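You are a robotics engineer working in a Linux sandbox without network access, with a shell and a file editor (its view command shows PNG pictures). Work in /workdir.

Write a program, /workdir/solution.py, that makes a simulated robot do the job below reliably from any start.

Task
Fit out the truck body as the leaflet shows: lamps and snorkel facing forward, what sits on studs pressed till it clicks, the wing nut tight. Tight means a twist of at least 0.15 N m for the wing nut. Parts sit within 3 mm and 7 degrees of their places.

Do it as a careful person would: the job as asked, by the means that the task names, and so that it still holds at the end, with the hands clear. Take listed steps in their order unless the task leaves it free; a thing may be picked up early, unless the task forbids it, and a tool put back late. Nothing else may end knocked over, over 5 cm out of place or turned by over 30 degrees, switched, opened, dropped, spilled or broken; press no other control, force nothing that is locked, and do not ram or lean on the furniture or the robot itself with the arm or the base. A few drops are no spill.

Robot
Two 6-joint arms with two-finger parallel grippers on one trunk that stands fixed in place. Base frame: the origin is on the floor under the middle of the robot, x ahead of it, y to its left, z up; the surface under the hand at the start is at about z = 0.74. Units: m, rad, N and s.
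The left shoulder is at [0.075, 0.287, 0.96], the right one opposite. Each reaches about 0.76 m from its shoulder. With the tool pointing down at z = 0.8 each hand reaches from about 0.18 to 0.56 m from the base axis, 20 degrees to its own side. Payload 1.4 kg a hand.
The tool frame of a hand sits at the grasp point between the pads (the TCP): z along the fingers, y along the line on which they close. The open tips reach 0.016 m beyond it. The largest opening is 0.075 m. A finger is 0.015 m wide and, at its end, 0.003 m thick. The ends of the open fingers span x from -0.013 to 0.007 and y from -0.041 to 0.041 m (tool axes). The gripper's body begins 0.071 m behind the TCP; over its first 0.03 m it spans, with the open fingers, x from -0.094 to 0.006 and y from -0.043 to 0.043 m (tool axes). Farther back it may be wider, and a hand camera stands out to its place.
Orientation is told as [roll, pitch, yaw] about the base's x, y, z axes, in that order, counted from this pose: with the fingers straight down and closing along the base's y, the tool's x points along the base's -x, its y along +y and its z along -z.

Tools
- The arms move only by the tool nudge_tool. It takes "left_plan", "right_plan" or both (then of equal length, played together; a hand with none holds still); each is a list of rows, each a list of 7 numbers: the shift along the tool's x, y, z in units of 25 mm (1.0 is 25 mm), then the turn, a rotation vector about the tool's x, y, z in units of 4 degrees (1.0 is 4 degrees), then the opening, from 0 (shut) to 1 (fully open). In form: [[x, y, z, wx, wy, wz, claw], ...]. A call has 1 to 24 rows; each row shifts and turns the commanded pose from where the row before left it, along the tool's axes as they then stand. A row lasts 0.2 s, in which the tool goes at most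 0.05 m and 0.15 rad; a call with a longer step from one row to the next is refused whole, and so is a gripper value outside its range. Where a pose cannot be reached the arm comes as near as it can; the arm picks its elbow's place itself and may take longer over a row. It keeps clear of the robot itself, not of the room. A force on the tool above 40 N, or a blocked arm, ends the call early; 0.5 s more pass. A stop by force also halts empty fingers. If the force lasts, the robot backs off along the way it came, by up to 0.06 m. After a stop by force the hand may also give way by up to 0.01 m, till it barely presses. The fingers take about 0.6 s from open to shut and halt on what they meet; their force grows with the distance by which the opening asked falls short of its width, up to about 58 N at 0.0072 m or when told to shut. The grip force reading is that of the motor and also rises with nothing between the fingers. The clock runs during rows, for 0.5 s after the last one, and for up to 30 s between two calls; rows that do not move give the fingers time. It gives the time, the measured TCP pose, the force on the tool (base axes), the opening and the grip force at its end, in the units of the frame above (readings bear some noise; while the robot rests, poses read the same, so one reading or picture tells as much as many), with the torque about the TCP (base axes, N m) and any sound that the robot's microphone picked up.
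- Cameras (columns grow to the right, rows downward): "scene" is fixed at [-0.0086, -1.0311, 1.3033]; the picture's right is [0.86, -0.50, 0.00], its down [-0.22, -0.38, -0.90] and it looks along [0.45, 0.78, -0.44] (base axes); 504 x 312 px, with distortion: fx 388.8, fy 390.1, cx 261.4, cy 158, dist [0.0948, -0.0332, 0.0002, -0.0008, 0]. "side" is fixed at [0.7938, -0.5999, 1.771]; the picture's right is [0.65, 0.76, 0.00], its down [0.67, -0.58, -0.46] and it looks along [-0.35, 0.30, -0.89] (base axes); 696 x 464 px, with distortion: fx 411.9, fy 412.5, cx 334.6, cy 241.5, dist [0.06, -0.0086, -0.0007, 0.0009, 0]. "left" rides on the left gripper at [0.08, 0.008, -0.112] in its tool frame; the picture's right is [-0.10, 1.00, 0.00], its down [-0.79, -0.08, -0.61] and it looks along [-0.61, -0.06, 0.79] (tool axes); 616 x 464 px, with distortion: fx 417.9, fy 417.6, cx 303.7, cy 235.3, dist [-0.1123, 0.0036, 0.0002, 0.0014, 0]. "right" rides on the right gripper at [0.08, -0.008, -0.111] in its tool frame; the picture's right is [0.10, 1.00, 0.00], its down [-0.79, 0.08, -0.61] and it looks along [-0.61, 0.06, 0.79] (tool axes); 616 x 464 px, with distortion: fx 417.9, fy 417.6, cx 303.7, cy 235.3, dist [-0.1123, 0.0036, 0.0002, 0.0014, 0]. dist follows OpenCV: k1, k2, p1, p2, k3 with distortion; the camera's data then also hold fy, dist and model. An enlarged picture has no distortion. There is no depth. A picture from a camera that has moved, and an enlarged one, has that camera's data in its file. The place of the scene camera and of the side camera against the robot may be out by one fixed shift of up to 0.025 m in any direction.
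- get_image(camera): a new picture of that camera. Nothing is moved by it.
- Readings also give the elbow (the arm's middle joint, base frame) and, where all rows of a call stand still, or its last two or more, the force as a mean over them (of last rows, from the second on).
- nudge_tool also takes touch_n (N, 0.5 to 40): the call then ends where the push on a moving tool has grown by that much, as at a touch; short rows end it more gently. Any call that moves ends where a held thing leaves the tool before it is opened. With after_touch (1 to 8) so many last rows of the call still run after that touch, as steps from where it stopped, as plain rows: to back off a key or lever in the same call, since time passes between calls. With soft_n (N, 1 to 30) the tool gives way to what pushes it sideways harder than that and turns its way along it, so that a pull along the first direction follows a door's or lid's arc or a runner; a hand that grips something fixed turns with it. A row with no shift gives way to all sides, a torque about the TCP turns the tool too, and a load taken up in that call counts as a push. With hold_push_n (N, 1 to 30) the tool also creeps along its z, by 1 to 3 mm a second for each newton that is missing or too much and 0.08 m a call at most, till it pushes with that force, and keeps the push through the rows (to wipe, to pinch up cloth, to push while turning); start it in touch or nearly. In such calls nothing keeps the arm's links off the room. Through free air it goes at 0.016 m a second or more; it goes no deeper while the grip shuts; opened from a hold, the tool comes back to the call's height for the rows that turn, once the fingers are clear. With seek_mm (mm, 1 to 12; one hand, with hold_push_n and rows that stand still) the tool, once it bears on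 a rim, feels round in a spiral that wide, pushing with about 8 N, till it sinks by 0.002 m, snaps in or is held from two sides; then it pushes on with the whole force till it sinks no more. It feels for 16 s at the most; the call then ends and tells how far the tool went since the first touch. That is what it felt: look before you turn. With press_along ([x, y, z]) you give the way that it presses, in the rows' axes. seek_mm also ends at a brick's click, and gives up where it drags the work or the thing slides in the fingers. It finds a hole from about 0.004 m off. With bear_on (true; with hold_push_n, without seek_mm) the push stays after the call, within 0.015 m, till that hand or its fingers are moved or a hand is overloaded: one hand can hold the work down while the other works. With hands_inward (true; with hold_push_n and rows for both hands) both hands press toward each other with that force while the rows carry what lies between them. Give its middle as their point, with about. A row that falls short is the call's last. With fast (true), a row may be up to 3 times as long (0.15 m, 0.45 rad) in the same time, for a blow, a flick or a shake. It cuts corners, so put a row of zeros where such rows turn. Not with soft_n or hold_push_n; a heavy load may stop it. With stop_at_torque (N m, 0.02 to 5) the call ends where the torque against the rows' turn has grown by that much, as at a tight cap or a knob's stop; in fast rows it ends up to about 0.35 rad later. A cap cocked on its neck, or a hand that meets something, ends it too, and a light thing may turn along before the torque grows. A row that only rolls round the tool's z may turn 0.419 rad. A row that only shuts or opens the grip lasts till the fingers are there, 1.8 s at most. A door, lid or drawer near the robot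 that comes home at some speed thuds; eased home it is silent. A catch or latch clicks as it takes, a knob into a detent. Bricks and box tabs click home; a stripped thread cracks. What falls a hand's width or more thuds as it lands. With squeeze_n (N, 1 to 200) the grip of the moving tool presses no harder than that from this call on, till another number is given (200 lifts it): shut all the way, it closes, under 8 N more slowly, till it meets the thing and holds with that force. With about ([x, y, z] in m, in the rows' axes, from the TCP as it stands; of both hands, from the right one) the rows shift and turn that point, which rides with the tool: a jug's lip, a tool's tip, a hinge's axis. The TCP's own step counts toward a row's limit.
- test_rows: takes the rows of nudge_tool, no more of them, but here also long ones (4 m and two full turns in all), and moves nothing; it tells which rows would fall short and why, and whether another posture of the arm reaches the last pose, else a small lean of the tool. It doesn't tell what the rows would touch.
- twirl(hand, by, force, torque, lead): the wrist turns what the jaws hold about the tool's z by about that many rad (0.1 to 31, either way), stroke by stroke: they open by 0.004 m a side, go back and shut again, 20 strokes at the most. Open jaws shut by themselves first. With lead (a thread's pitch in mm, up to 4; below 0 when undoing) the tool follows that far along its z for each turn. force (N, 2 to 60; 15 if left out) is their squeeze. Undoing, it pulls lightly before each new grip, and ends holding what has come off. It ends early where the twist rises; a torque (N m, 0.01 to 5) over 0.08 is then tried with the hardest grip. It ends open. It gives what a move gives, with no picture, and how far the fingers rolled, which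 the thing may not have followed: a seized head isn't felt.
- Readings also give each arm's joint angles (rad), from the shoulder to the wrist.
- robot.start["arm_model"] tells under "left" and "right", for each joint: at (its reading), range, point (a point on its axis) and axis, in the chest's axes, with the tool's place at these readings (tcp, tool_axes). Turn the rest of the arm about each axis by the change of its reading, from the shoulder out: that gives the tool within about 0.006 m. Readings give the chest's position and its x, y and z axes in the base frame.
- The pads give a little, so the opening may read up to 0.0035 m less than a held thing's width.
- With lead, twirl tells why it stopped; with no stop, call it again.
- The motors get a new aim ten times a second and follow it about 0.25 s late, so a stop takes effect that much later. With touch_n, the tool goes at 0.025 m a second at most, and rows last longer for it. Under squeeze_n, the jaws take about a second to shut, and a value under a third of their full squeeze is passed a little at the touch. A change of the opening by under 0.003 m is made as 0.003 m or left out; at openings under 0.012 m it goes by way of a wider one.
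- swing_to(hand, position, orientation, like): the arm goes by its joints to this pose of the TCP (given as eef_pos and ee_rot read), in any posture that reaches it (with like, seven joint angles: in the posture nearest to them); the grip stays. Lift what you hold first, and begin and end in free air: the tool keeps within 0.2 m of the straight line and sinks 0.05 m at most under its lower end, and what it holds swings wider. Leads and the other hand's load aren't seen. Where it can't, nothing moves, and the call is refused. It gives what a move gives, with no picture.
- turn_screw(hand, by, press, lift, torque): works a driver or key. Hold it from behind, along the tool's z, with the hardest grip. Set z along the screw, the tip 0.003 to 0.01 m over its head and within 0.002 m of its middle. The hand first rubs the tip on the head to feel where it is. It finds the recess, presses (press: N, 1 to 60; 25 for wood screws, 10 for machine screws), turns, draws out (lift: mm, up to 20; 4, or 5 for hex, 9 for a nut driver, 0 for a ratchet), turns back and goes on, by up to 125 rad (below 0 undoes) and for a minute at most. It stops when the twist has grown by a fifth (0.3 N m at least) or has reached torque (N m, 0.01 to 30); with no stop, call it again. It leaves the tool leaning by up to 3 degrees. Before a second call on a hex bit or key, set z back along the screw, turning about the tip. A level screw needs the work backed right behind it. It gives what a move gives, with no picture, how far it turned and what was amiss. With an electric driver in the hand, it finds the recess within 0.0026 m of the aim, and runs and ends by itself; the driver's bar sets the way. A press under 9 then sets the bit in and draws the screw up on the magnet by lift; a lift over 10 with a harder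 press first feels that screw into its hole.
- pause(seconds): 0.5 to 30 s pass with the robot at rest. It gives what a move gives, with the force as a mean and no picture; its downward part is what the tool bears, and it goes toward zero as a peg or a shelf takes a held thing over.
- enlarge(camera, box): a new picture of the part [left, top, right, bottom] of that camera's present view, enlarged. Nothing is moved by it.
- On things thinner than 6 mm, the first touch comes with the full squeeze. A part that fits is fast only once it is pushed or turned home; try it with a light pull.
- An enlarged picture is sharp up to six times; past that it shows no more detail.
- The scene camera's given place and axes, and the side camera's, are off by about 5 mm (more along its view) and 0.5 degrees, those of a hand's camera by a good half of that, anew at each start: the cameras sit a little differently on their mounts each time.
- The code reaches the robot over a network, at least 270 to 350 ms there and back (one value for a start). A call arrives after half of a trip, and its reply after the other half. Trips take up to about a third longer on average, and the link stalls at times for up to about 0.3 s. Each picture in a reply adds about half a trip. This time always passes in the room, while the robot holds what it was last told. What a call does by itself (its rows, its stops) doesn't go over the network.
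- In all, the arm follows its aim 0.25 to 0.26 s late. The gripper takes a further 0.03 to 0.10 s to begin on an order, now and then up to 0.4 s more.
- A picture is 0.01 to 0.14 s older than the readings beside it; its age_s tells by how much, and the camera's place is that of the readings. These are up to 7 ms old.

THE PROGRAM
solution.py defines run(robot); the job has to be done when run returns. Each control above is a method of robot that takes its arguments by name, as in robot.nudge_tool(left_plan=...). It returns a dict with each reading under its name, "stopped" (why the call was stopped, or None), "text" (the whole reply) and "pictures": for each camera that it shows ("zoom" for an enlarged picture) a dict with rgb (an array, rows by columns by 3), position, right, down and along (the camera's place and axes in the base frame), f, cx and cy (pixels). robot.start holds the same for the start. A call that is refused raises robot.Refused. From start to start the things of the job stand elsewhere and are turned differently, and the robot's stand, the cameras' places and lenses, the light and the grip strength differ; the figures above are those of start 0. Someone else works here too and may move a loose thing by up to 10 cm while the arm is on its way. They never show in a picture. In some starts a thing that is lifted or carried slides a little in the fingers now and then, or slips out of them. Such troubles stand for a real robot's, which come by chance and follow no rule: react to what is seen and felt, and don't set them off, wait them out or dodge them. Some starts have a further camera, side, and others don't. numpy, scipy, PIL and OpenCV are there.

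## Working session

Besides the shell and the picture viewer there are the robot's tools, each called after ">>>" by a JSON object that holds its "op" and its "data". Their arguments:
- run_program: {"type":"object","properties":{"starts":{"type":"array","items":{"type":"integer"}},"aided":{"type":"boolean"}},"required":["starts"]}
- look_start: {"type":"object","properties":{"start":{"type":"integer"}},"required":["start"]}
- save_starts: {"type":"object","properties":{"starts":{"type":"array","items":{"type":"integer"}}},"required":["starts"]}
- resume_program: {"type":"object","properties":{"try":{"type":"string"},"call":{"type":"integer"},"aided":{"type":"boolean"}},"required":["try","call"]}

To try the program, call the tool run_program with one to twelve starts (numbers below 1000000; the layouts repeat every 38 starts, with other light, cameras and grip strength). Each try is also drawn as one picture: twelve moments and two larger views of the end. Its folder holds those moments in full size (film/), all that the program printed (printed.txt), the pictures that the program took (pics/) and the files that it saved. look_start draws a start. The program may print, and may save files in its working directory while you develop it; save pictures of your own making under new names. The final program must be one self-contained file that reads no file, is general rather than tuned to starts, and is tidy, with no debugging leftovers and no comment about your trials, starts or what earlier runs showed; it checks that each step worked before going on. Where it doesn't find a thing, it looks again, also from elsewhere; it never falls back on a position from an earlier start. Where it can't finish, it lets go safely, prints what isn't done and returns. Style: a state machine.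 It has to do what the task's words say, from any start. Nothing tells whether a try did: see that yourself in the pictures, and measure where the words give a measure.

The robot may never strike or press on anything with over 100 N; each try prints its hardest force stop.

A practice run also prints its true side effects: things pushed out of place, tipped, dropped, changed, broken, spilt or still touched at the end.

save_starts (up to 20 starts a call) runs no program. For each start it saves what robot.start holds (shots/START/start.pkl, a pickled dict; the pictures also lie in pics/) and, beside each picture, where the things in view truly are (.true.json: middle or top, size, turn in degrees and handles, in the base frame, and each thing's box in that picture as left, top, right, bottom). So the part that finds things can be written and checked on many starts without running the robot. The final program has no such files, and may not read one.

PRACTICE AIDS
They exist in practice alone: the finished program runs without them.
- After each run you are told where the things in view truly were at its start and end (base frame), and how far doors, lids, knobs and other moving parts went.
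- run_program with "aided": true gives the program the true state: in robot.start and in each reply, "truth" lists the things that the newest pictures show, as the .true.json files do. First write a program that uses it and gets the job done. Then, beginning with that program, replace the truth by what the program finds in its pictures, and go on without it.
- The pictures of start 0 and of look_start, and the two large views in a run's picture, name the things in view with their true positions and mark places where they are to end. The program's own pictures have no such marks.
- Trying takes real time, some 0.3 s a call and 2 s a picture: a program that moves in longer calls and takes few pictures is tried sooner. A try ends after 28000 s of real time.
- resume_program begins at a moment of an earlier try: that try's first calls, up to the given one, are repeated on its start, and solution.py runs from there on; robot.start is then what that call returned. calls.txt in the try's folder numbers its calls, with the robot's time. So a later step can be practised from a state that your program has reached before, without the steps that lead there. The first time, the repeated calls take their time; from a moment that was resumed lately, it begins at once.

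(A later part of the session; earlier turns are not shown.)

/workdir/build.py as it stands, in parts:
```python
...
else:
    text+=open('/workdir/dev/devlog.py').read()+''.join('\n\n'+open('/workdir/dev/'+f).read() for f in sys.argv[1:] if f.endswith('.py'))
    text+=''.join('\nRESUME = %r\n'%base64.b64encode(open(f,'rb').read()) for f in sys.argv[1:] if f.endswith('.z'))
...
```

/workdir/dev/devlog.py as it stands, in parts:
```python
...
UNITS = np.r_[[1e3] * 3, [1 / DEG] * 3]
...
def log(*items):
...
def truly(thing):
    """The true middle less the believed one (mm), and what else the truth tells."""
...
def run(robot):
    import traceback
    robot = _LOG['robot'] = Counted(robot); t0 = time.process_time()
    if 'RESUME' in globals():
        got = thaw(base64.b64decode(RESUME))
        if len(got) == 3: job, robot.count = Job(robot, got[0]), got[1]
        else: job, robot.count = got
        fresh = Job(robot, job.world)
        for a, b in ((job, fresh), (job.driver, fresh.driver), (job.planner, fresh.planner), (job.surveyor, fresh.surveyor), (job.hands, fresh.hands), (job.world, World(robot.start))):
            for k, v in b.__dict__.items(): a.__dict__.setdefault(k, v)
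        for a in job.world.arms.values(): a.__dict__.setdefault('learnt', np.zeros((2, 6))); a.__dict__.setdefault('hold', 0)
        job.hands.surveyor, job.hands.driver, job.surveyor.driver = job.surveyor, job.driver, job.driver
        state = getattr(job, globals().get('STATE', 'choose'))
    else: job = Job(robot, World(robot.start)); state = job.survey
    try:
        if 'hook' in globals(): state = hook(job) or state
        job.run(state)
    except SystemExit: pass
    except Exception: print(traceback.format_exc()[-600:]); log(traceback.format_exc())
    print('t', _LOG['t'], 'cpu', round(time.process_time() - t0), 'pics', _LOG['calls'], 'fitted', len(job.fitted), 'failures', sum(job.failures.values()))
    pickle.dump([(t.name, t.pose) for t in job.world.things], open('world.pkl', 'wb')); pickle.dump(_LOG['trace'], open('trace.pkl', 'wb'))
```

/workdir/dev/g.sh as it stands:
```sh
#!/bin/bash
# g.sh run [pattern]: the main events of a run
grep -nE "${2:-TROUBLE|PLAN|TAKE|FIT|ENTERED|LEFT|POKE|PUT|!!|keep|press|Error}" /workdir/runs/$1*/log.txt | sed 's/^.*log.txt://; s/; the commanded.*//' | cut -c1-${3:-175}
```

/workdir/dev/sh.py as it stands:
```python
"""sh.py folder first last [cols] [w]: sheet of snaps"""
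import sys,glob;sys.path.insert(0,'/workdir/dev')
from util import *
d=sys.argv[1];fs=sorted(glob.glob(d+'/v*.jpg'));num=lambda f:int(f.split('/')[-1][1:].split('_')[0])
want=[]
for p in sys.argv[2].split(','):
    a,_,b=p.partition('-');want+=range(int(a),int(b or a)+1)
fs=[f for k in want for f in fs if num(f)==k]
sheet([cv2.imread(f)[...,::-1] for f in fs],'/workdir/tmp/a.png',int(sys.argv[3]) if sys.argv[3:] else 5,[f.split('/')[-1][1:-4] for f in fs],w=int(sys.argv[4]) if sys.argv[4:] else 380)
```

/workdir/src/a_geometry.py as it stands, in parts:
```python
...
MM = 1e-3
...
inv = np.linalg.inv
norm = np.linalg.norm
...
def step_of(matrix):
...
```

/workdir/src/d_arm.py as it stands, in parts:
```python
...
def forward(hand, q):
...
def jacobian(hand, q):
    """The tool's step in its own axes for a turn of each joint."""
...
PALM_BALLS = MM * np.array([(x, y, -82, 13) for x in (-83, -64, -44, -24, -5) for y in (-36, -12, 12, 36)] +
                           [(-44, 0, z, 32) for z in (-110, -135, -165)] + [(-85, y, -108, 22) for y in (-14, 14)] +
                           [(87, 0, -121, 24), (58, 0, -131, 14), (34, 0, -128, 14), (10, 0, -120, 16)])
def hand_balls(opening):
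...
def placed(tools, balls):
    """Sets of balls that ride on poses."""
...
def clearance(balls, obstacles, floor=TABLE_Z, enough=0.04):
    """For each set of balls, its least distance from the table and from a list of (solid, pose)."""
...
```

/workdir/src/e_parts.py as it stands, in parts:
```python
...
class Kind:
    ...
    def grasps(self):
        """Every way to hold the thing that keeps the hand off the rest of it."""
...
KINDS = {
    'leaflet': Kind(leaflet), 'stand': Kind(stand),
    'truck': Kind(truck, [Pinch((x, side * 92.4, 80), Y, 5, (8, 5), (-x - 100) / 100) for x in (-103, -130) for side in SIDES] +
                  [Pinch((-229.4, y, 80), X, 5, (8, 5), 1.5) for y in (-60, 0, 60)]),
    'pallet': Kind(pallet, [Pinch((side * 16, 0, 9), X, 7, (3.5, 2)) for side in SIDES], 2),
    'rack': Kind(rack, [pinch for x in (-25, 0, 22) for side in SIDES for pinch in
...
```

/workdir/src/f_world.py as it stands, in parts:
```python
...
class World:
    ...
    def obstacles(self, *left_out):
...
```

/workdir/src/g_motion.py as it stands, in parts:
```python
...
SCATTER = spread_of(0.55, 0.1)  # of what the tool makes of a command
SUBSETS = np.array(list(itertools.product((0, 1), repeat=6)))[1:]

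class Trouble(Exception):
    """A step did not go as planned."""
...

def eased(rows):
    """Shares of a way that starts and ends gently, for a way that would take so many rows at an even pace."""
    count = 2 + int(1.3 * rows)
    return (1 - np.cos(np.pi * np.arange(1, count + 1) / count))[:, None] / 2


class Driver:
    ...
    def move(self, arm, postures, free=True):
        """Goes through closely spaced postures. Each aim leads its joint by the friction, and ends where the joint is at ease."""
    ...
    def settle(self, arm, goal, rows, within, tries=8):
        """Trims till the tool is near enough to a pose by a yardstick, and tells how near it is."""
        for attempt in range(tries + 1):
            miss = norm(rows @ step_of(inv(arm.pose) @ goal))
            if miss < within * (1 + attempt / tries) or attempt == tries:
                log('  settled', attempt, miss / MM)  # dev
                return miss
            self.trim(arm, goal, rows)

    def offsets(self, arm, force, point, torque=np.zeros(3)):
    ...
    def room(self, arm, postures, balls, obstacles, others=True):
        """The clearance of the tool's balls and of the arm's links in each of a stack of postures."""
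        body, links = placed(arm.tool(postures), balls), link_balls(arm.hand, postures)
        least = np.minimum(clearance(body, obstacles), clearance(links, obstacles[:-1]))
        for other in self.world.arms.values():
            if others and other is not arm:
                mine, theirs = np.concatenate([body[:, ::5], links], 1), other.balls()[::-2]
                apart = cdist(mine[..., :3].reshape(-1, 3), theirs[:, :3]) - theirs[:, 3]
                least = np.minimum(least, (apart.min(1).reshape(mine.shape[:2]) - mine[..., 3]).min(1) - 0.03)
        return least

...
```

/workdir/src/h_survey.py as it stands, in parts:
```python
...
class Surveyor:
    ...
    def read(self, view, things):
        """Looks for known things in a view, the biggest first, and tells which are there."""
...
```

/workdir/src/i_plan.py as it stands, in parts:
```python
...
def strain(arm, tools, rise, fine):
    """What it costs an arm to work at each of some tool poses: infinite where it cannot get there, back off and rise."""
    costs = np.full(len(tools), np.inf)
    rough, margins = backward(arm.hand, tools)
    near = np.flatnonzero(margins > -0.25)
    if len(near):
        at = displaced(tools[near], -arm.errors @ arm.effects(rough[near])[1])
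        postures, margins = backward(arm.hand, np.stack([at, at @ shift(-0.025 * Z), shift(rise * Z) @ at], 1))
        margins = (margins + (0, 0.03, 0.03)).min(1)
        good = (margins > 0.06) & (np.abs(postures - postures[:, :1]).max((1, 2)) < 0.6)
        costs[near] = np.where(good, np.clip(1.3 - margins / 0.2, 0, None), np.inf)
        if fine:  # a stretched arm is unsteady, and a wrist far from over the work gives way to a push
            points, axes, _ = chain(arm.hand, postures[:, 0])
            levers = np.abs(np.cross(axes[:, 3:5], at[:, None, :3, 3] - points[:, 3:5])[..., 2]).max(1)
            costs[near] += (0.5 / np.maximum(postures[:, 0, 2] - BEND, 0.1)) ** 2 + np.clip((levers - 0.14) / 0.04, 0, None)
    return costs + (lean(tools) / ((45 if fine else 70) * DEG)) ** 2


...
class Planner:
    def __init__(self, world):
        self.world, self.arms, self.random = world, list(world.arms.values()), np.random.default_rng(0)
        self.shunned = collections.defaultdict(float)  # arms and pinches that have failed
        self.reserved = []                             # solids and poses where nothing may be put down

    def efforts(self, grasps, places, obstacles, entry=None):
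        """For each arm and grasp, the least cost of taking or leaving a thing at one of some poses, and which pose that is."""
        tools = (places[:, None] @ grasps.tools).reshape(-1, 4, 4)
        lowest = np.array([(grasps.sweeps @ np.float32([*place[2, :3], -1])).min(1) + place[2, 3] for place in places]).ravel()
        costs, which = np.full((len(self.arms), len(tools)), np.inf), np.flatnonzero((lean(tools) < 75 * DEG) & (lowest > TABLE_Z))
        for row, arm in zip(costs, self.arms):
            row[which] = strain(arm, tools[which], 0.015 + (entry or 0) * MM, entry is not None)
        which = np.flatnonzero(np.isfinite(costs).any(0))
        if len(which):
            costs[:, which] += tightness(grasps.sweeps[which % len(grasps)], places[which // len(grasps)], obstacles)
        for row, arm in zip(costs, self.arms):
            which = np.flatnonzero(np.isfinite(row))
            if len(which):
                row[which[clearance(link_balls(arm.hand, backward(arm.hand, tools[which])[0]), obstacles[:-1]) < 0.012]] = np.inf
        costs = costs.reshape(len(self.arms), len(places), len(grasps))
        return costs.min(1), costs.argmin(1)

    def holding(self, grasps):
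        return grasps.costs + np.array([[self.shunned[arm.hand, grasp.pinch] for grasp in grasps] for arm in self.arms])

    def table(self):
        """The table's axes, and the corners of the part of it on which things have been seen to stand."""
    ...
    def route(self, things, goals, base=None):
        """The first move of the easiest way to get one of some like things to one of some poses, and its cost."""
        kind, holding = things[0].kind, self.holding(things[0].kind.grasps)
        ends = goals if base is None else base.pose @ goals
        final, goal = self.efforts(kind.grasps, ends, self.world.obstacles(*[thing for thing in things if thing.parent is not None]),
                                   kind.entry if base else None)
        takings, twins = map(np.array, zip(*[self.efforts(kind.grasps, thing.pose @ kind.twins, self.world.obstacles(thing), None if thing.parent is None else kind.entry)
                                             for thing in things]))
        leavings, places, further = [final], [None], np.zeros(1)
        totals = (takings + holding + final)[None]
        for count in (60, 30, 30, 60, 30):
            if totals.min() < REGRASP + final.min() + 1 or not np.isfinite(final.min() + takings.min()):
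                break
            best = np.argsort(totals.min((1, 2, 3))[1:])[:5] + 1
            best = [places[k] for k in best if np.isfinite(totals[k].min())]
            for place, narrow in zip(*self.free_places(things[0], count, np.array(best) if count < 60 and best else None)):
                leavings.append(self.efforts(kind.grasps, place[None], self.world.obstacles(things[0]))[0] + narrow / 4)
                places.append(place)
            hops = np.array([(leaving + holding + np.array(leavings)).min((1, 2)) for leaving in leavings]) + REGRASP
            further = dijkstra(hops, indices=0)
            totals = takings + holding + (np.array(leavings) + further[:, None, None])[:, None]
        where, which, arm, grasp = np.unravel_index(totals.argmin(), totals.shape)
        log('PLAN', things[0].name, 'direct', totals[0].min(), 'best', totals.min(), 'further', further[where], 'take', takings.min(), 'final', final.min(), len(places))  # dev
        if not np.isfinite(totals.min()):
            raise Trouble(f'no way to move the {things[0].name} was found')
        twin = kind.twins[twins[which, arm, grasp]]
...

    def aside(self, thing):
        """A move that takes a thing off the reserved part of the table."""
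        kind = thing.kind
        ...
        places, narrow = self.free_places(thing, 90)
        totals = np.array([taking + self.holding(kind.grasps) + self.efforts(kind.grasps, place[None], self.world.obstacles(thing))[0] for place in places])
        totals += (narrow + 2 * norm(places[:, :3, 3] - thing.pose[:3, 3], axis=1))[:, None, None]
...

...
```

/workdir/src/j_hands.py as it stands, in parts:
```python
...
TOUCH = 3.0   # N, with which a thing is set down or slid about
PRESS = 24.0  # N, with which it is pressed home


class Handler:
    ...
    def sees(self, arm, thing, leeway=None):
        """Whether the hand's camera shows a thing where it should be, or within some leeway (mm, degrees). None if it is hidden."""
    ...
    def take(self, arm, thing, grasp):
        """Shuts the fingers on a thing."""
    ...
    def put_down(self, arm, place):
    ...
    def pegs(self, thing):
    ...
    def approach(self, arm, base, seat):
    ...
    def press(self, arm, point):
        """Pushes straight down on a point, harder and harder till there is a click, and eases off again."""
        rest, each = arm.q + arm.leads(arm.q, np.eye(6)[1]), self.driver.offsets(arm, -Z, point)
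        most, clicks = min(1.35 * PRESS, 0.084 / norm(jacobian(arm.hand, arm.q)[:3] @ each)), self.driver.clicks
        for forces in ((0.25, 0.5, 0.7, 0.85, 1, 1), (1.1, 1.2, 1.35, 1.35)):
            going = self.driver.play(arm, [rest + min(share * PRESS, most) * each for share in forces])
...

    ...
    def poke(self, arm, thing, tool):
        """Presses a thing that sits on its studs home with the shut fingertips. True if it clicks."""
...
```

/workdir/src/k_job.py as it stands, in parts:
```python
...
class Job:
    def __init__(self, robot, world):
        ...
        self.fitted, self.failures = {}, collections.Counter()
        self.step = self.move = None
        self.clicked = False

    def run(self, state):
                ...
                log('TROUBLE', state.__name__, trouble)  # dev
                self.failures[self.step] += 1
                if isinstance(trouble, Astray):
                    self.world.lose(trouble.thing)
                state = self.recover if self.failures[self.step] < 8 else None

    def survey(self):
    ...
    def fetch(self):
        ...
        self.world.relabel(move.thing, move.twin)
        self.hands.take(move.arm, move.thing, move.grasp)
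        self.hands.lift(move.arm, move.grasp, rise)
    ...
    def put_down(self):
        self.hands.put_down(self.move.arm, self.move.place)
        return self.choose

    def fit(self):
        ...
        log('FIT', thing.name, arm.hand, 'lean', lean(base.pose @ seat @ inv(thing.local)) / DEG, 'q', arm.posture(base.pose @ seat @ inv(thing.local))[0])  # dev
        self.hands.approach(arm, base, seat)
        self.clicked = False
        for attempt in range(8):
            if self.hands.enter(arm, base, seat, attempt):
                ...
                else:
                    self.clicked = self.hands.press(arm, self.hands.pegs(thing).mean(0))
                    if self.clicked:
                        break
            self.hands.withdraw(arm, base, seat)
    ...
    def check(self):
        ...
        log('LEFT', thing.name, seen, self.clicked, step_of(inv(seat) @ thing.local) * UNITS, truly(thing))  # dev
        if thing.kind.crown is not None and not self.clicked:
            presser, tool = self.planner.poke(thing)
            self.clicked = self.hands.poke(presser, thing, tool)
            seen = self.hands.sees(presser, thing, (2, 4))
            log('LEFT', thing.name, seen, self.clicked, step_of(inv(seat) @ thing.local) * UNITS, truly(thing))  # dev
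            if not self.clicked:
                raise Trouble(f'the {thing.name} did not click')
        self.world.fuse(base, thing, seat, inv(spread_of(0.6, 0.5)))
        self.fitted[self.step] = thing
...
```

```bash
cd /workdir; python - <<'E'
import re
def sub(f,a,b,n=1):
    s=open(f).read(); assert s.count(a)>=1,(f,a); open(f,'w').write(s.replace(a,b) if n==0 else s.replace(a,b,n))
open('dev/ed.py','w').write('''def sub(f,a,b,n=1):
    import glob
    f=glob.glob('/workdir/src/'+f+'*')[0] if len(f)==1 else f
    s=open(f).read(); assert s.count(a)>=1,(f,a); open(f,'w').write(s.replace(a,b) if n==0 else s.replace(a,b,n))
''')
exec(open('dev/ed.py').read())
sub('g','''def eased(rows):''','''def shyness(tools):
    """How much further than it insists the robot is from its own body, at some tool poses as read."""
    return clearance(placed(tools, SHY_BALLS), [(KINDS['stand'].solid, np.eye(4))], 0)


def eased(rows):''')
sub('g','''SUBSETS =''','''SHY_BALLS = np.vstack([hand_balls(0.05)[:-len(PALM_BALLS):5] + (0, 0, 0, 0.008), PALM_BALLS[:-4] + (0, 0, 0, 0.022)])
SUBSETS =''')
sub('g','''        least = np.minimum(clearance(body, obstacles), clearance(links, obstacles[:-1]))
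''','''        least = np.min([clearance(body, obstacles), clearance(links, obstacles[:-1]), shyness(forward(arm.hand, postures)) + 0.012], 0)
''')
sub('g','''                log('  settled', attempt, miss / MM)  # dev
''','''                log('  settled', attempt, miss / MM)  # dev
                if miss > within + 5 * MM:
                    raise Trouble(f'the {arm.hand} arm does not get where it should')
''')
sub('i','''        costs[near] = np.where(good, np.clip(1.3 - margins / 0.2, 0, None), np.inf)
''','''        costs[near] = np.where(good, np.clip(1.3 - margins / 0.2, 0, None), np.inf)
        shy = shyness(at[good])
        costs[near[good]] += np.where(shy > 0, np.clip(1.5 - shy / 0.01, 0, None), np.inf)
''')
sub('i','''        self.shunned = collections.defaultdict(float)  # arms and pinches that have failed
        self.reserved = []                             # solids''','''        self.shunned = []   # arms and tool poses at which something went wrong
        self.reserved = []  # solids''')
sub('i','''        costs = costs.reshape(len(self.arms), len(places), len(grasps))
''','''        for arm, tool in self.shunned:
            costs[self.arms.index(arm)] += 1.5 * np.exp(-(((tools - tool) / (0.6, 0.6, 0.6, 0.03)) ** 2).sum((1, 2)))
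        costs = costs.reshape(len(self.arms), len(places), len(grasps))
''')
sub('i','''    def holding(self, grasps):
        return grasps.costs + np.array([[self.shunned[arm.hand, grasp.pinch] for grasp in grasps] for arm in self.arms])

''','')
sub('i','self.holding(things[0].kind.grasps)','things[0].kind.grasps.costs')
sub('i','self.holding(kind.grasps)','kind.grasps.costs')
sub('j','''        most, clicks = min(1.35 * PRESS, 0.084 / norm(jacobian(arm.hand, arm.q)[:3] @ each)), self.driver.clicks
''','''        forces = np.linspace(0, 1.35 * PRESS, 60)
        leads = norm(forward(arm.hand, rest + forces[:, None] * each)[:, :3, 3] - arm.read[:3, 3], axis=1)
        most, clicks = np.interp(LONGEST_LEAD, leads, forces), self.driver.clicks
''')
sub('j','''PRESS = 24.0  # N, with which it is pressed home
''','''PRESS = 24.0  # N, with which it is pressed home
LONGEST_LEAD = 0.097  # an arm that trails its command by more counts as blocked
''')
sub('k','''                self.failures[self.step] += 1
''','''                self.failures[self.step] += 1
                if self.aim is not None and not isinstance(trouble, Astray):
                    self.planner.shunned.append((self.move.arm, self.aim @ self.move.grasp.tool))
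                self.aim = None
''')
sub('k','self.step = self.move = None','self.step = self.move = self.aim = None')
sub('k','''        self.hands.take(move.arm''','''        self.aim = move.thing.pose
        self.hands.take(move.arm''')
sub('k','''        self.hands.put_down(self.move.arm, self.move.place)
''','''        self.aim = self.move.place
        self.hands.put_down(self.move.arm, self.move.place)
''')
sub('k','''        self.hands.approach(arm, base, seat)
        self.clicked = False
''','''        self.aim, self.clicked, presses = base.pose @ seat, False, 0
        self.hands.approach(arm, base, seat)
''')
sub('k','''                    self.clicked = self.hands.press(arm, self.hands.pegs(thing).mean(0))
                    if self.clicked:
''','''                    self.clicked, presses = self.hands.press(arm, self.hands.pegs(thing).mean(0)), presses + 1
                    if self.clicked or presses == 3:
''')
sub('k','''        if thing.kind.crown is not None and not self.clicked:
            presser, tool = self.planner.poke(thing)
            self.clicked = self.hands.poke(presser, thing, tool)
            seen = self.hands.sees(presser, thing, (2, 4))
            log('LEFT', thing.name, seen, self.clicked, step_of(inv(seat) @ thing.local) * UNITS, truly(thing))  # dev
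            if not self.clicked:
                raise Trouble(f'the {thing.name} did not click')
''','''        self.aim = None
        for _ in range(3):
            if thing.kind.crown is None or self.clicked:
                break
            presser, tool = self.planner.poke(thing)
            self.clicked = self.hands.poke(presser, thing, tool)
            self.planner.shunned.append((presser, thing.pose @ tool))
            seen = self.hands.sees(presser, thing, (2, 4))
            log('LEFT', thing.name, seen, self.clicked, step_of(inv(seat) @ thing.local) * UNITS, truly(thing))  # dev
        if thing.kind.crown is not None and not self.clicked:
            raise Trouble(f'the {thing.name} did not click')
''')
sub('/workdir/dev/devlog.py','''        state = getattr(job, globals()''','''        if not isinstance(job.planner.shunned, list): job.planner.shunned = []
        job.failures.clear()
        state = getattr(job, globals()''')
E
python build.py runs/037_start19/j0182_2.z FAILS=4
```

```text
2655 lines
```

>>> {"op": "resume_program", "data": {"try": "037_start19", "call": 182, "aided": true}}

```text
start 19: the program ran to its end; ended at 786 s after 162 calls; force stops 0; side effects: none; picture: runs/041_start19/film.png
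truly, at the start (base frame, m): truck body middle [0.415, -0.045, 0.818], turned -91.0 degrees; fuel can middle [0.226, 0.231, 0.763], turned 135.0 degrees; water can middle [0.38, 0.421, 0.763], turned -165.0 degrees; model extinguisher middle [0.278, -0.101, 0.763], turned 120.0 degrees; spare tyre middle [0.538, 0.336, 0.757], turned -104.0 degrees; roof rack middle [0.47, -0.429, 0.756], turned 125.0 degrees; spot lamp middle [0.216, -0.197, 0.747], turned -153.0 degrees; spot lamp middle [0.219, -0.094, 0.747], turned -69.0 degrees; spot lamp middle [0.242, -0.297, 0.747], turned 118.0 degrees; spot lamp middle [0.264, -0.209, 0.747], turned -89.0 degrees; recovery board middle [0.209, 0.122, 0.756], turned -81.0 degrees; recovery board middle [0.258, 0.129, 0.756], turned -81.0 degrees; cargo case middle [0.241, -0.016, 0.754], turned 119.0 degrees; snorkel middle [0.254, -0.429, 0.748], turned 150.0 degrees; winch middle [0.585, -0.227, 0.751], turned 150.0 degrees; bull bar middle [0.275, -0.552, 0.748], turned -102.0 degrees
truly, at the end (base frame, m): truck body middle [0.415, -0.045, 0.818], turned -91.0 degrees; fuel can middle [0.226, 0.231, 0.763], turned 135.0 degrees; water can middle [0.38, 0.421, 0.763], turned -165.0 degrees; model extinguisher middle [0.278, -0.101, 0.763], turned 120.0 degrees; spare tyre middle [0.538, 0.336, 0.757], turned -104.0 degrees; roof rack middle [0.415, -0.037, 0.906], turned -91.0 degrees; spot lamp middle [0.216, -0.197, 0.747], turned -153.0 degrees; spot lamp middle [0.219, -0.094, 0.747], turned -69.0 degrees; spot lamp middle [0.471, -0.098, 0.916], turned -91.0 degrees; spot lamp middle [0.433, -0.097, 0.916], turned -91.0 degrees; recovery board middle [0.209, 0.122, 0.756], turned -81.0 degrees; recovery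 board middle [0.258, 0.129, 0.756], turned -81.0 degrees; cargo case middle [0.241, -0.016, 0.754], turned 119.0 degrees; snorkel middle [0.253, -0.427, 0.748], turned 151.0 degrees; winch middle [0.585, -0.227, 0.751], turned 150.0 degrees; bull bar middle [0.275, -0.552, 0.748], turned -102.0 degrees
t 785.9 cpu 44 pics 30 fitted 3 failures 4
```

```bash
cd /workdir; dev/g.sh 041
```

```text
1:   0.0 == keep 182 2 
2:   0.0 PLAN lamp direct 4.86 best 4.45 further 3.71 take 0.43 final 0.28 211
3:   0.0 TAKE lamp right (2.5, 0, 18.6) [0 1 0] lean 7.50 q [0.53 0.24 2.55 0.23 1.45 -0.97]
25: 505.4 PUT lamp [0.46 -0.55 0.75] lean 8.44
36: 534.0 == keep 208 2 
37: 534.0 PLAN lamp direct 2.26 best 2.26 further 0.00 take 0.00 final 0.27 1
38: 534.0 TAKE lamp right (2.5, 0, 18.6) [0 1 0] lean 44.99 q [-0.83 1.05 1.19 0.98 0.79 -1.79]
62: 566.3 FIT lamp right lean 44.33 q [0.11 0.39 1.88 0.69 0.80 1.74]
256: 748.0   !! nudge_tool None ['heard: snap']
257: 748.0   press 17.46 F [-0.90 -1.34 17.66] clicks 1
258: 750.9 ENTERED lamp 4
262: 756.3 LEFT lamp True True [-0.10 -0.15 5.42 -0.03 2.15 0.06] TRUE [-3.5, 1.1, -5.2] c [0.433, -0.097, 0.916] yaw -91.0 tilt 0 z [0.901, 0.93]
263: 756.3 == keep 340 3 
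264: 756.3 PLAN lamp direct inf best 7.06 further 3.79 take 1.58 final 0.20 211
265: 756.3 TAKE lamp right (2, 0, 14.3) [0 0 1] lean 29.99 q [-0.08 0.46 2.61 0.28 1.09 1.03]
266: 764.2 TROUBLE fetch no free way for the right arm
267: 764.2 == keep 341 3 
268: 764.2 PLAN lamp direct inf best 8.45 further 3.69 take 3.08 final 0.20 211
269: 764.2 TAKE lamp right (2, 0, 14.3) [0 0 1] lean 29.99 q [-0.08 0.46 2.61 0.28 1.09 1.03]
270: 771.5 TROUBLE fetch no free way for the right arm
271: 771.5 == keep 342 3 
272: 771.5 PLAN lamp direct inf best 9.95 further 3.69 take 4.44 final 0.20 211
273: 771.5 TAKE lamp right (2, 0, 14.3) [0 0 1] lean 29.99 q [-0.08 0.46 2.61 0.28 1.09 1.03]
274: 778.2 TROUBLE fetch no free way for the right arm
275: 778.2 == keep 343 3 
276: 778.2 PLAN lamp direct inf best 11.35 further 3.65 take 5.80 final 0.16 211
277: 778.2 TAKE lamp right (2, 0, 14.3) [0 0 1] lean 37.49 q [-0.15 0.59 2.54 0.34 1.00 0.91]
278: 785.9 TROUBLE fetch no free way for the right arm
279: 785.9 == keep 344 3 
```

```bash
cd /workdir; sed -n 62,262p runs/041_start19/log.txt | grep -v "see right\|grid\|finger" | cut -c1-190
```

```text
 566.3 FIT lamp right lean 44.33 q [0.11 0.39 1.88 0.69 0.80 1.74]
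 578.3    -> v014_578_right.jpg
 578.3    -> v015_578_right.jpg
 578.3   hover 11.23 [6.84 -3.05 48.42 1.05 -0.47 -0.35] [0.27 0.27 0.70 0.64 0.47 0.47]
 582.7    -> v016_582_right.jpg
 582.7   hover 1.80 [1.02 -0.63 11.69 0.47 -0.24 -0.10] [0.24 0.24 0.67 0.58 0.42 0.41]
 585.4     trim 1.80 [0 14 -5 -3 -8 0] [-1 15 0 -4 -5 0]
 587.1     trim 1.10 [0 -4 0 -5 -3 0] [-2 -0 0 -1 -2 -0]
 588.8     trim 0.88 [0 -6 0 0 -2 13] [-0 -3 -1 1 0 10]
 588.8   settled 3 0.57
 588.8    -> v017_588_right.jpg
 588.8   hover 0.74 [0.20 -0.29 8.66 -0.19 0.04 -0.47] [0.22 0.21 0.63 0.52 0.38 0.36]
 592.0   landed [0.74 -0.80 5.25 -0.59 -0.12 -0.48] F [-0.50 -0.20 5.50]
 593.6    feel 1.40 -1.21 drag 1.05 urge 14.00 sunk -0.01
 595.3    feel -1.96 -0.07 drag 1.31 urge 18.92 sunk 0.57
 596.9    feel 1.47 -1.04 drag 1.51 urge 17.42 sunk -0.08
 598.6    feel -2.03 0.27 drag 1.77 urge 25.41 sunk 0.59
 600.2    feel 1.45 -0.73 drag 1.96 urge 23.19 sunk 0.09
 602.0    feel -2.00 0.55 drag 2.22 urge 31.39 sunk 0.74
 603.6    feel 1.67 -0.75 drag 2.40 urge 29.31 sunk 0.25
 605.2    feel -2.21 0.57 drag 2.40 urge 38.94 sunk 0.80
 606.9    feel 1.52 -0.45 drag 2.40 urge 36.64 sunk 0.01
 608.5    feel -2.25 0.87 drag 2.40 urge 45.08 sunk 0.83
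 610.2    feel 1.61 -0.40 drag 2.40 urge 42.80 sunk 0.17
 611.8    feel -2.12 0.83 drag 2.40 urge 52.46 sunk 0.93
 614.9    -> v018_614_right.jpg
 614.9   hover 3.65 [1.25 -3.02 12.53 -2.46 3.36 -0.88] [0.26 0.27 0.66 0.69 0.54 0.56]
 617.6     trim 3.65 [16 -14 0 -21 53 0] [15 -19 -1 -26 46 2]
 619.2     trim 2.16 [7 0 0 7 17 0] [2 0 0 0 2 0]
 620.9     trim 1.75 [5 0 0 7 15 0] [1 -0 -0 1 1 -0]
 622.5     trim 1.62 [5 0 0 6 14 0] [0 0 -0 -0 -0 0]
 624.2     trim 1.60 [4 0 0 6 14 0] [-0 -0 1 -1 -0 0]
 624.2   settled 5 1.46
 624.2    -> v019_624_right.jpg
 624.2   hover 2.21 [1.24 1.49 12.41 0.39 0.94 -0.61] [0.23 0.24 0.63 0.61 0.45 0.45]
 626.6     trim 2.21 [8 0 0 5 15 0] [2 -1 0 0 2 0]
 628.3     trim 1.68 [4 7 0 0 5 -13] [5 2 0 1 17 -16]
 629.9     trim 0.96 [0 3 0 0 -7 4] [0 0 -0 1 -1 4]
 629.9   settled 3 0.86
 629.9    -> v020_629_right.jpg
 629.9   hover 0.47 [0.14 -0.78 8.98 0.94 -0.15 0.14] [0.21 0.22 0.60 0.55 0.40 0.39]
 633.0   landed [0.46 -0.77 5.32 0.63 -0.36 0.12] F [-0.30 -0.10 5.30]
 634.7    feel 2.28 -1.62 drag 1.05 urge 14.00 sunk 0.08
 636.3    feel -1.77 -0.35 drag 1.25 urge 21.03 sunk 0.80
 638.0    feel 2.10 -1.25 drag 1.51 urge 19.00 sunk 0.13
 639.6    feel -1.71 0.24 drag 1.73 urge 26.65 sunk 1.15
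 641.3    feel 2.04 -0.83 drag 1.98 urge 23.67 sunk 0.01
 642.9    feel -1.92 0.47 drag 2.21 urge 32.18 sunk 0.94
 644.6    feel 2.04 -0.51 drag 2.40 urge 30.01 sunk 0.30
 646.2    feel -1.93 0.77 drag 2.40 urge 38.15 sunk 1.00
 647.8    feel 2.37 -0.58 drag 2.40 urge 36.08 sunk 0.29
 649.5    feel -1.86 0.85 drag 2.40 urge 45.96 sunk 1.03
 651.1    feel 2.14 -0.28 drag 2.40 urge 43.20 sunk 0.38
 652.8    feel -1.93 1.16 drag 2.40 urge 52.11 sunk 1.04
 655.9    -> v021_655_right.jpg
 655.9   hover 2.36 [1.49 -2.76 13.06 -0.88 1.53 -0.26] [0.26 0.27 0.62 0.70 0.54 0.56]
 658.5     trim 2.36 [9 0 0 -14 23 0] [12 0 -0 -16 32 -0]
 658.5   settled 1 0.65
 658.5    -> v022_658_right.jpg
 658.5   hover 1.03 [0.56 -0.77 8.05 0.36 -0.05 0.10] [0.23 0.24 0.60 0.62 0.45 0.46]
 660.9     trim 1.03 [0 -2 0 4 -3 0] [-0 -1 0 0 -0 0]
 662.6     trim 0.90 [0 0 0 3 -4 0] [-0 0 -0 -0 0 -0]
 664.2     trim 0.95 [0 -2 0 4 -4 0] [0 -1 0 -0 -1 0]
 664.2   settled 3 0.78
 664.2    -> v023_664_right.jpg
 664.2   hover 0.96 [0.74 -0.90 8.29 0.43 -0.03 0.06] [0.21 0.21 0.57 0.56 0.40 0.39]
 667.4   landed [1.08 -1.18 5.45 0.21 -0.24 0.09] F [-1.50 0.60 3.90]
 669.1    feel 2.07 -1.48 drag 1.05 urge 14.00 sunk 0.16
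 670.7    feel -2.06 -0.08 drag 1.30 urge 18.19 sunk 0.76
 672.4    feel 1.91 -1.22 drag 1.56 urge 15.55 sunk 0.16
 674.0    feel -2.35 0.22 drag 1.83 urge 24.34 sunk 0.99
 675.6    feel 1.98 -0.99 drag 2.05 urge 21.57 sunk 0.18
 677.3    feel -2.22 0.48 drag 2.31 urge 30.71 sunk 1.04
 678.9    feel 2.10 -0.78 drag 2.40 urge 27.80 sunk 0.15
 680.6    feel -2.09 0.91 drag 2.40 urge 37.22 sunk 0.82
 682.2    feel 1.98 -0.36 drag 2.40 urge 33.27 sunk 0.24
 683.8    feel -2.40 1.17 drag 2.40 urge 42.71 sunk 1.05
 685.5    feel 2.09 -0.36 drag 2.40 urge 39.52 sunk 0.37
 687.1    feel -2.01 1.05 drag 2.40 urge 50.24 sunk 1.15
 690.2    -> v024_690_right.jpg
 690.2   hover 1.95 [0.95 -0.83 11.05 -0.04 1.59 -0.22] [0.26 0.27 0.62 0.71 0.54 0.56]
 692.9     trim 1.95 [8 -1 -6 -0 22 8] [9 -4 -1 -3 29 8]
 694.5     trim 0.99 [0 -2 0 0 -7 13] [-0 -1 1 2 -5 5]
 696.1     trim 1.22 [0 0 0 -7 -3 0] [0 0 0 -2 -2 0]
 696.1   settled 3 0.96
 696.1    -> v025_696_right.jpg
 696.1   hover 1.35 [0.29 -0.84 9.29 -0.14 0.34 -0.44] [0.23 0.24 0.59 0.62 0.45 0.46]
 698.7     trim 1.35 [0 0 0 -7 -1 0] [0 -0 0 0 -0 -0]
 700.3     trim 1.42 [0 0 0 -8 -1 0] [1 0 -0 -2 0 0]
 701.9     trim 1.13 [0 0 0 -6 0 0] [-1 0 -0 -2 0 0]
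 701.9   settled 3 0.62
 701.9    -> v026_701_right.jpg
 701.9   hover 0.66 [0.23 -0.07 9.49 0.05 0.43 -0.41] [0.20 0.21 0.56 0.56 0.40 0.39]
 705.0   landed [0.47 -0.91 5.02 -0.56 0.26 -0.40] F [-0.30 -0.20 4.40]
 706.6    feel 2.15 -1.54 drag 1.05 urge 14.00 sunk -0.23
 708.3    feel -1.67 -0.31 drag 1.32 urge 20.05 sunk 0.51
 710.0    feel 2.27 -1.38 drag 1.65 urge 18.20 sunk -0.15
 711.6    feel -1.78 0.31 drag 1.91 urge 26.64 sunk 0.56
 713.2    feel 2.26 -0.85 drag 2.22 urge 22.77 sunk -0.07
 714.9    feel -1.92 0.63 drag 2.40 urge 31.69 sunk 0.65
 716.5    feel 2.35 -0.76 drag 2.40 urge 28.70 sunk -0.07
 718.2    feel -1.90 0.74 drag 2.40 urge 38.71 sunk 0.72
 719.8    feel 2.27 -0.51 drag 2.40 urge 35.65 sunk 0.02
 721.5    feel -1.89 1.04 drag 2.40 urge 45.10 sunk 0.64
 723.1    feel 2.16 -0.39 drag 2.40 urge 41.81 sunk 0.04
 724.8    feel -1.68 1.05 drag 2.40 urge 52.10 sunk 0.50
 727.9    -> v027_727_right.jpg
 727.9   hover 1.79 [1.23 -2.06 12.81 -1.75 2.51 -0.79] [0.26 0.27 0.60 0.71 0.54 0.56]
 730.5     trim 1.79 [12 -8 0 -6 38 -13] [11 -8 -0 -4 22 -20]
 732.2     trim 0.95 [5 -2 0 0 21 11] [3 -5 0 0 9 2]
 733.8     trim 0.87 [3 0 0 0 15 12] [0 0 0 -0 0 2]
 733.8   settled 3 0.86
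 733.8    -> v028_733_right.jpg
 733.8   hover 1.05 [1.16 -2.22 12.24 0.14 0.84 0.21] [0.23 0.24 0.58 0.62 0.45 0.45]
 736.3     trim 1.05 [6 0 0 0 15 14] [2 -0 0 0 0 17]
 738.0     trim 0.73 [4 0 0 0 15 -2] [0 -0 -0 -0 1 -0]
 738.0   settled 2 0.70
 738.0    -> v029_738_right.jpg
 738.0   hover 0.78 [0.69 -2.18 12.39 -0.50 0.68 -0.38] [0.21 0.21 0.55 0.55 0.40 0.39]
 741.1   landed [0.49 -2.83 10.13 -0.83 0.79 -0.32] F [-4.80 -1.10 5.40]
 742.7    feel 3.26 -2.76 drag 1.05 urge 14.00 sunk -0.90
 744.4    feel -3.08 -0.35 drag 1.24 urge 16.95 sunk 0.95
 746.0    feel 1.09 -1.34 drag 1.46 urge 9.78 sunk 4.79
 748.0   !! nudge_tool None ['heard: snap']
 748.0   press 17.46 F [-0.90 -1.34 17.66] clicks 1
 750.9 ENTERED lamp 4
 756.3    -> v030_756_right.jpg
 756.3 LEFT lamp True True [-0.10 -0.15 5.42 -0.03 2.15 0.06] TRUE [-3.5, 1.1, -5.2] c [0.433, -0.097, 0.916] yaw -91.0 tilt 0 z [0.901, 0.93]
```

```bash
cd /workdir; sed -n 38,82p runs/041_start19/log.txt | cut -c1-190; rm -f tmp/a.png; python dev/sh.py runs/041_start19 11-13,15,17,30 3 600
```

```text
 534.0 TAKE lamp right (2.5, 0, 18.6) [0 1 0] lean 44.99 q [-0.83 1.05 1.19 0.98 0.79 -1.79]
 549.8    grid right 0.83 1490.68 4.00
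 549.8    see right bull bar  0.73 16.61 1.12 [0.40 -0.06 0.10 0.02 -0.02 -0.06]
 549.8    see right truck  0.52 1608.24 23.30 [0.98 0.17 -0.77 -0.05 -0.25 -0.09]
 549.8    see right leaflet  0.17 172.38 39.67 [1.60 -0.46 -1.10 0.03 0.14 0.02]
 549.8    see right rack  0.87 129.52 0.62 [-0.07 0.17 -0.11 -0.02 0.04 0.01]
 549.8    see right lamp  0.79 141.97 3.62 [0.31 -0.04 -0.23 -0.18 0.78 0.02]
 549.8    see right nut  0.25 118.01 6.21 [-0.62 0.76 0.35 0.19 0.39 0.56]
 549.8    -> v009_549_right.jpg
 549.8    see right lamp  0.76 140.90 8.78 [0.12 -0.07 0.86 -0.15 1.41 -0.01]
 549.8    -> v010_549_right.jpg
 553.5    see right lamp wide 0.77 140.89 6.33 [0.06 -0.13 2.06 -0.16 0.92 -0.02]
 553.5    -> v011_553_right.jpg
 555.8     trim 4.10 [0 -8 -1 13 3 1] [-1 -0 -11 22 1 -0]
 555.8   settled 1 1.08
 558.1    see right lamp wide 0.78 141.46 5.47 [0.27 -0.39 2.01 -0.25 0.63 0.13]
 558.1    -> v012_558_right.jpg
 560.4     trim 1.71 [-3 0 0 0 2 10] [-2 0 0 2 2 6]
 562.1     trim 1.22 [-3 0 0 0 -1 -5] [-2 0 -2 0 1 -3]
 562.1   settled 2 0.69
 563.9   shut 18.50 of 20.00 50.10 [-0.59 -0.18 0.37 -0.18 -0.01 0.17]
 566.3    see right lamp wide 0.78 116.54 4.79 [0.33 0.02 2.12 -0.14 0.45 0.28]
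 566.3    -> v013_566_right.jpg
 566.3   in hand [1.59 0.15 -2.12 0.39 0.43 -0.21] [0.38 0.28 0.79 0.73 0.61 0.67]
 566.3 FIT lamp right lean 44.33 q [0.11 0.39 1.88 0.69 0.80 1.74]
 578.3    grid right 0.89 681.59 2.88
 578.3    see right leaflet  0.56 110.87 5.83 [-0.90 0.05 -0.43 -0.02 0.05 0.03]
 578.3    see right truck  0.81 409.27 23.74 [-0.95 0.49 0.47 -0.04 -0.09 0.11]
 578.3    see right rack  0.76 901.38 10.31 [0.50 0.40 0.50 -0.21 0.13 -0.04]
 578.3    see right board  0.62 106.15 0.99 [-0.12 -0.06 -0.20 0.05 -0.09 0.01]
 578.3    see right board  0.64 63.92 0.17 [0.05 -0.02 0.06 0.03 -0.00 0.01]
 578.3    see right pallet  0.22 28.29 5.15 [-0.39 0.02 -0.27 -0.02 -0.03 0.07]
 578.3    see right lamp  0.68 68.40 5.57 [0.10 -0.61 -0.40 0.51 -0.91 -0.50]
 578.3    see right case  0.76 270.92 9.29 [-0.53 0.29 -0.19 -0.07 0.06 0.06]
 578.3    see right lamp  0.72 80.72 3.29 [0.96 -0.08 -0.01 -0.06 0.24 -0.07]
 578.3    see right winch  0.71 110.08 7.83 [-0.11 0.81 0.35 -0.04 0.11 0.09]
 578.3    see right extinguisher  0.53 136.49 11.28 [-0.11 -0.77 0.07 -0.14 0.08 -0.21]
 578.3    see right lamp  0.58 126.65 3.36 [0.04 0.32 0.06 -0.36 -0.15 0.16]
 578.3    see right lamp  0.64 170.82 1.53 [-0.21 0.18 -0.06 0.12 0.30 -0.20]
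 578.3    -> v014_578_right.jpg
 578.3    see right lamp  0.71 70.10 1.11 [-0.25 0.04 0.17 0.09 0.36 0.22]
 578.3    -> v015_578_right.jpg
 578.3   hover 11.23 [6.84 -3.05 48.42 1.05 -0.47 -0.35] [0.27 0.27 0.70 0.64 0.47 0.47]
 582.7    see right truck wide 0.82 201.27 7.79 [-1.08 0.65 -1.00 -0.25 0.05 0.06]
 582.7    see right rack  0.81 334.63 5.84 [0.58 -0.42 0.30 0.10 0.07 -0.05]
```

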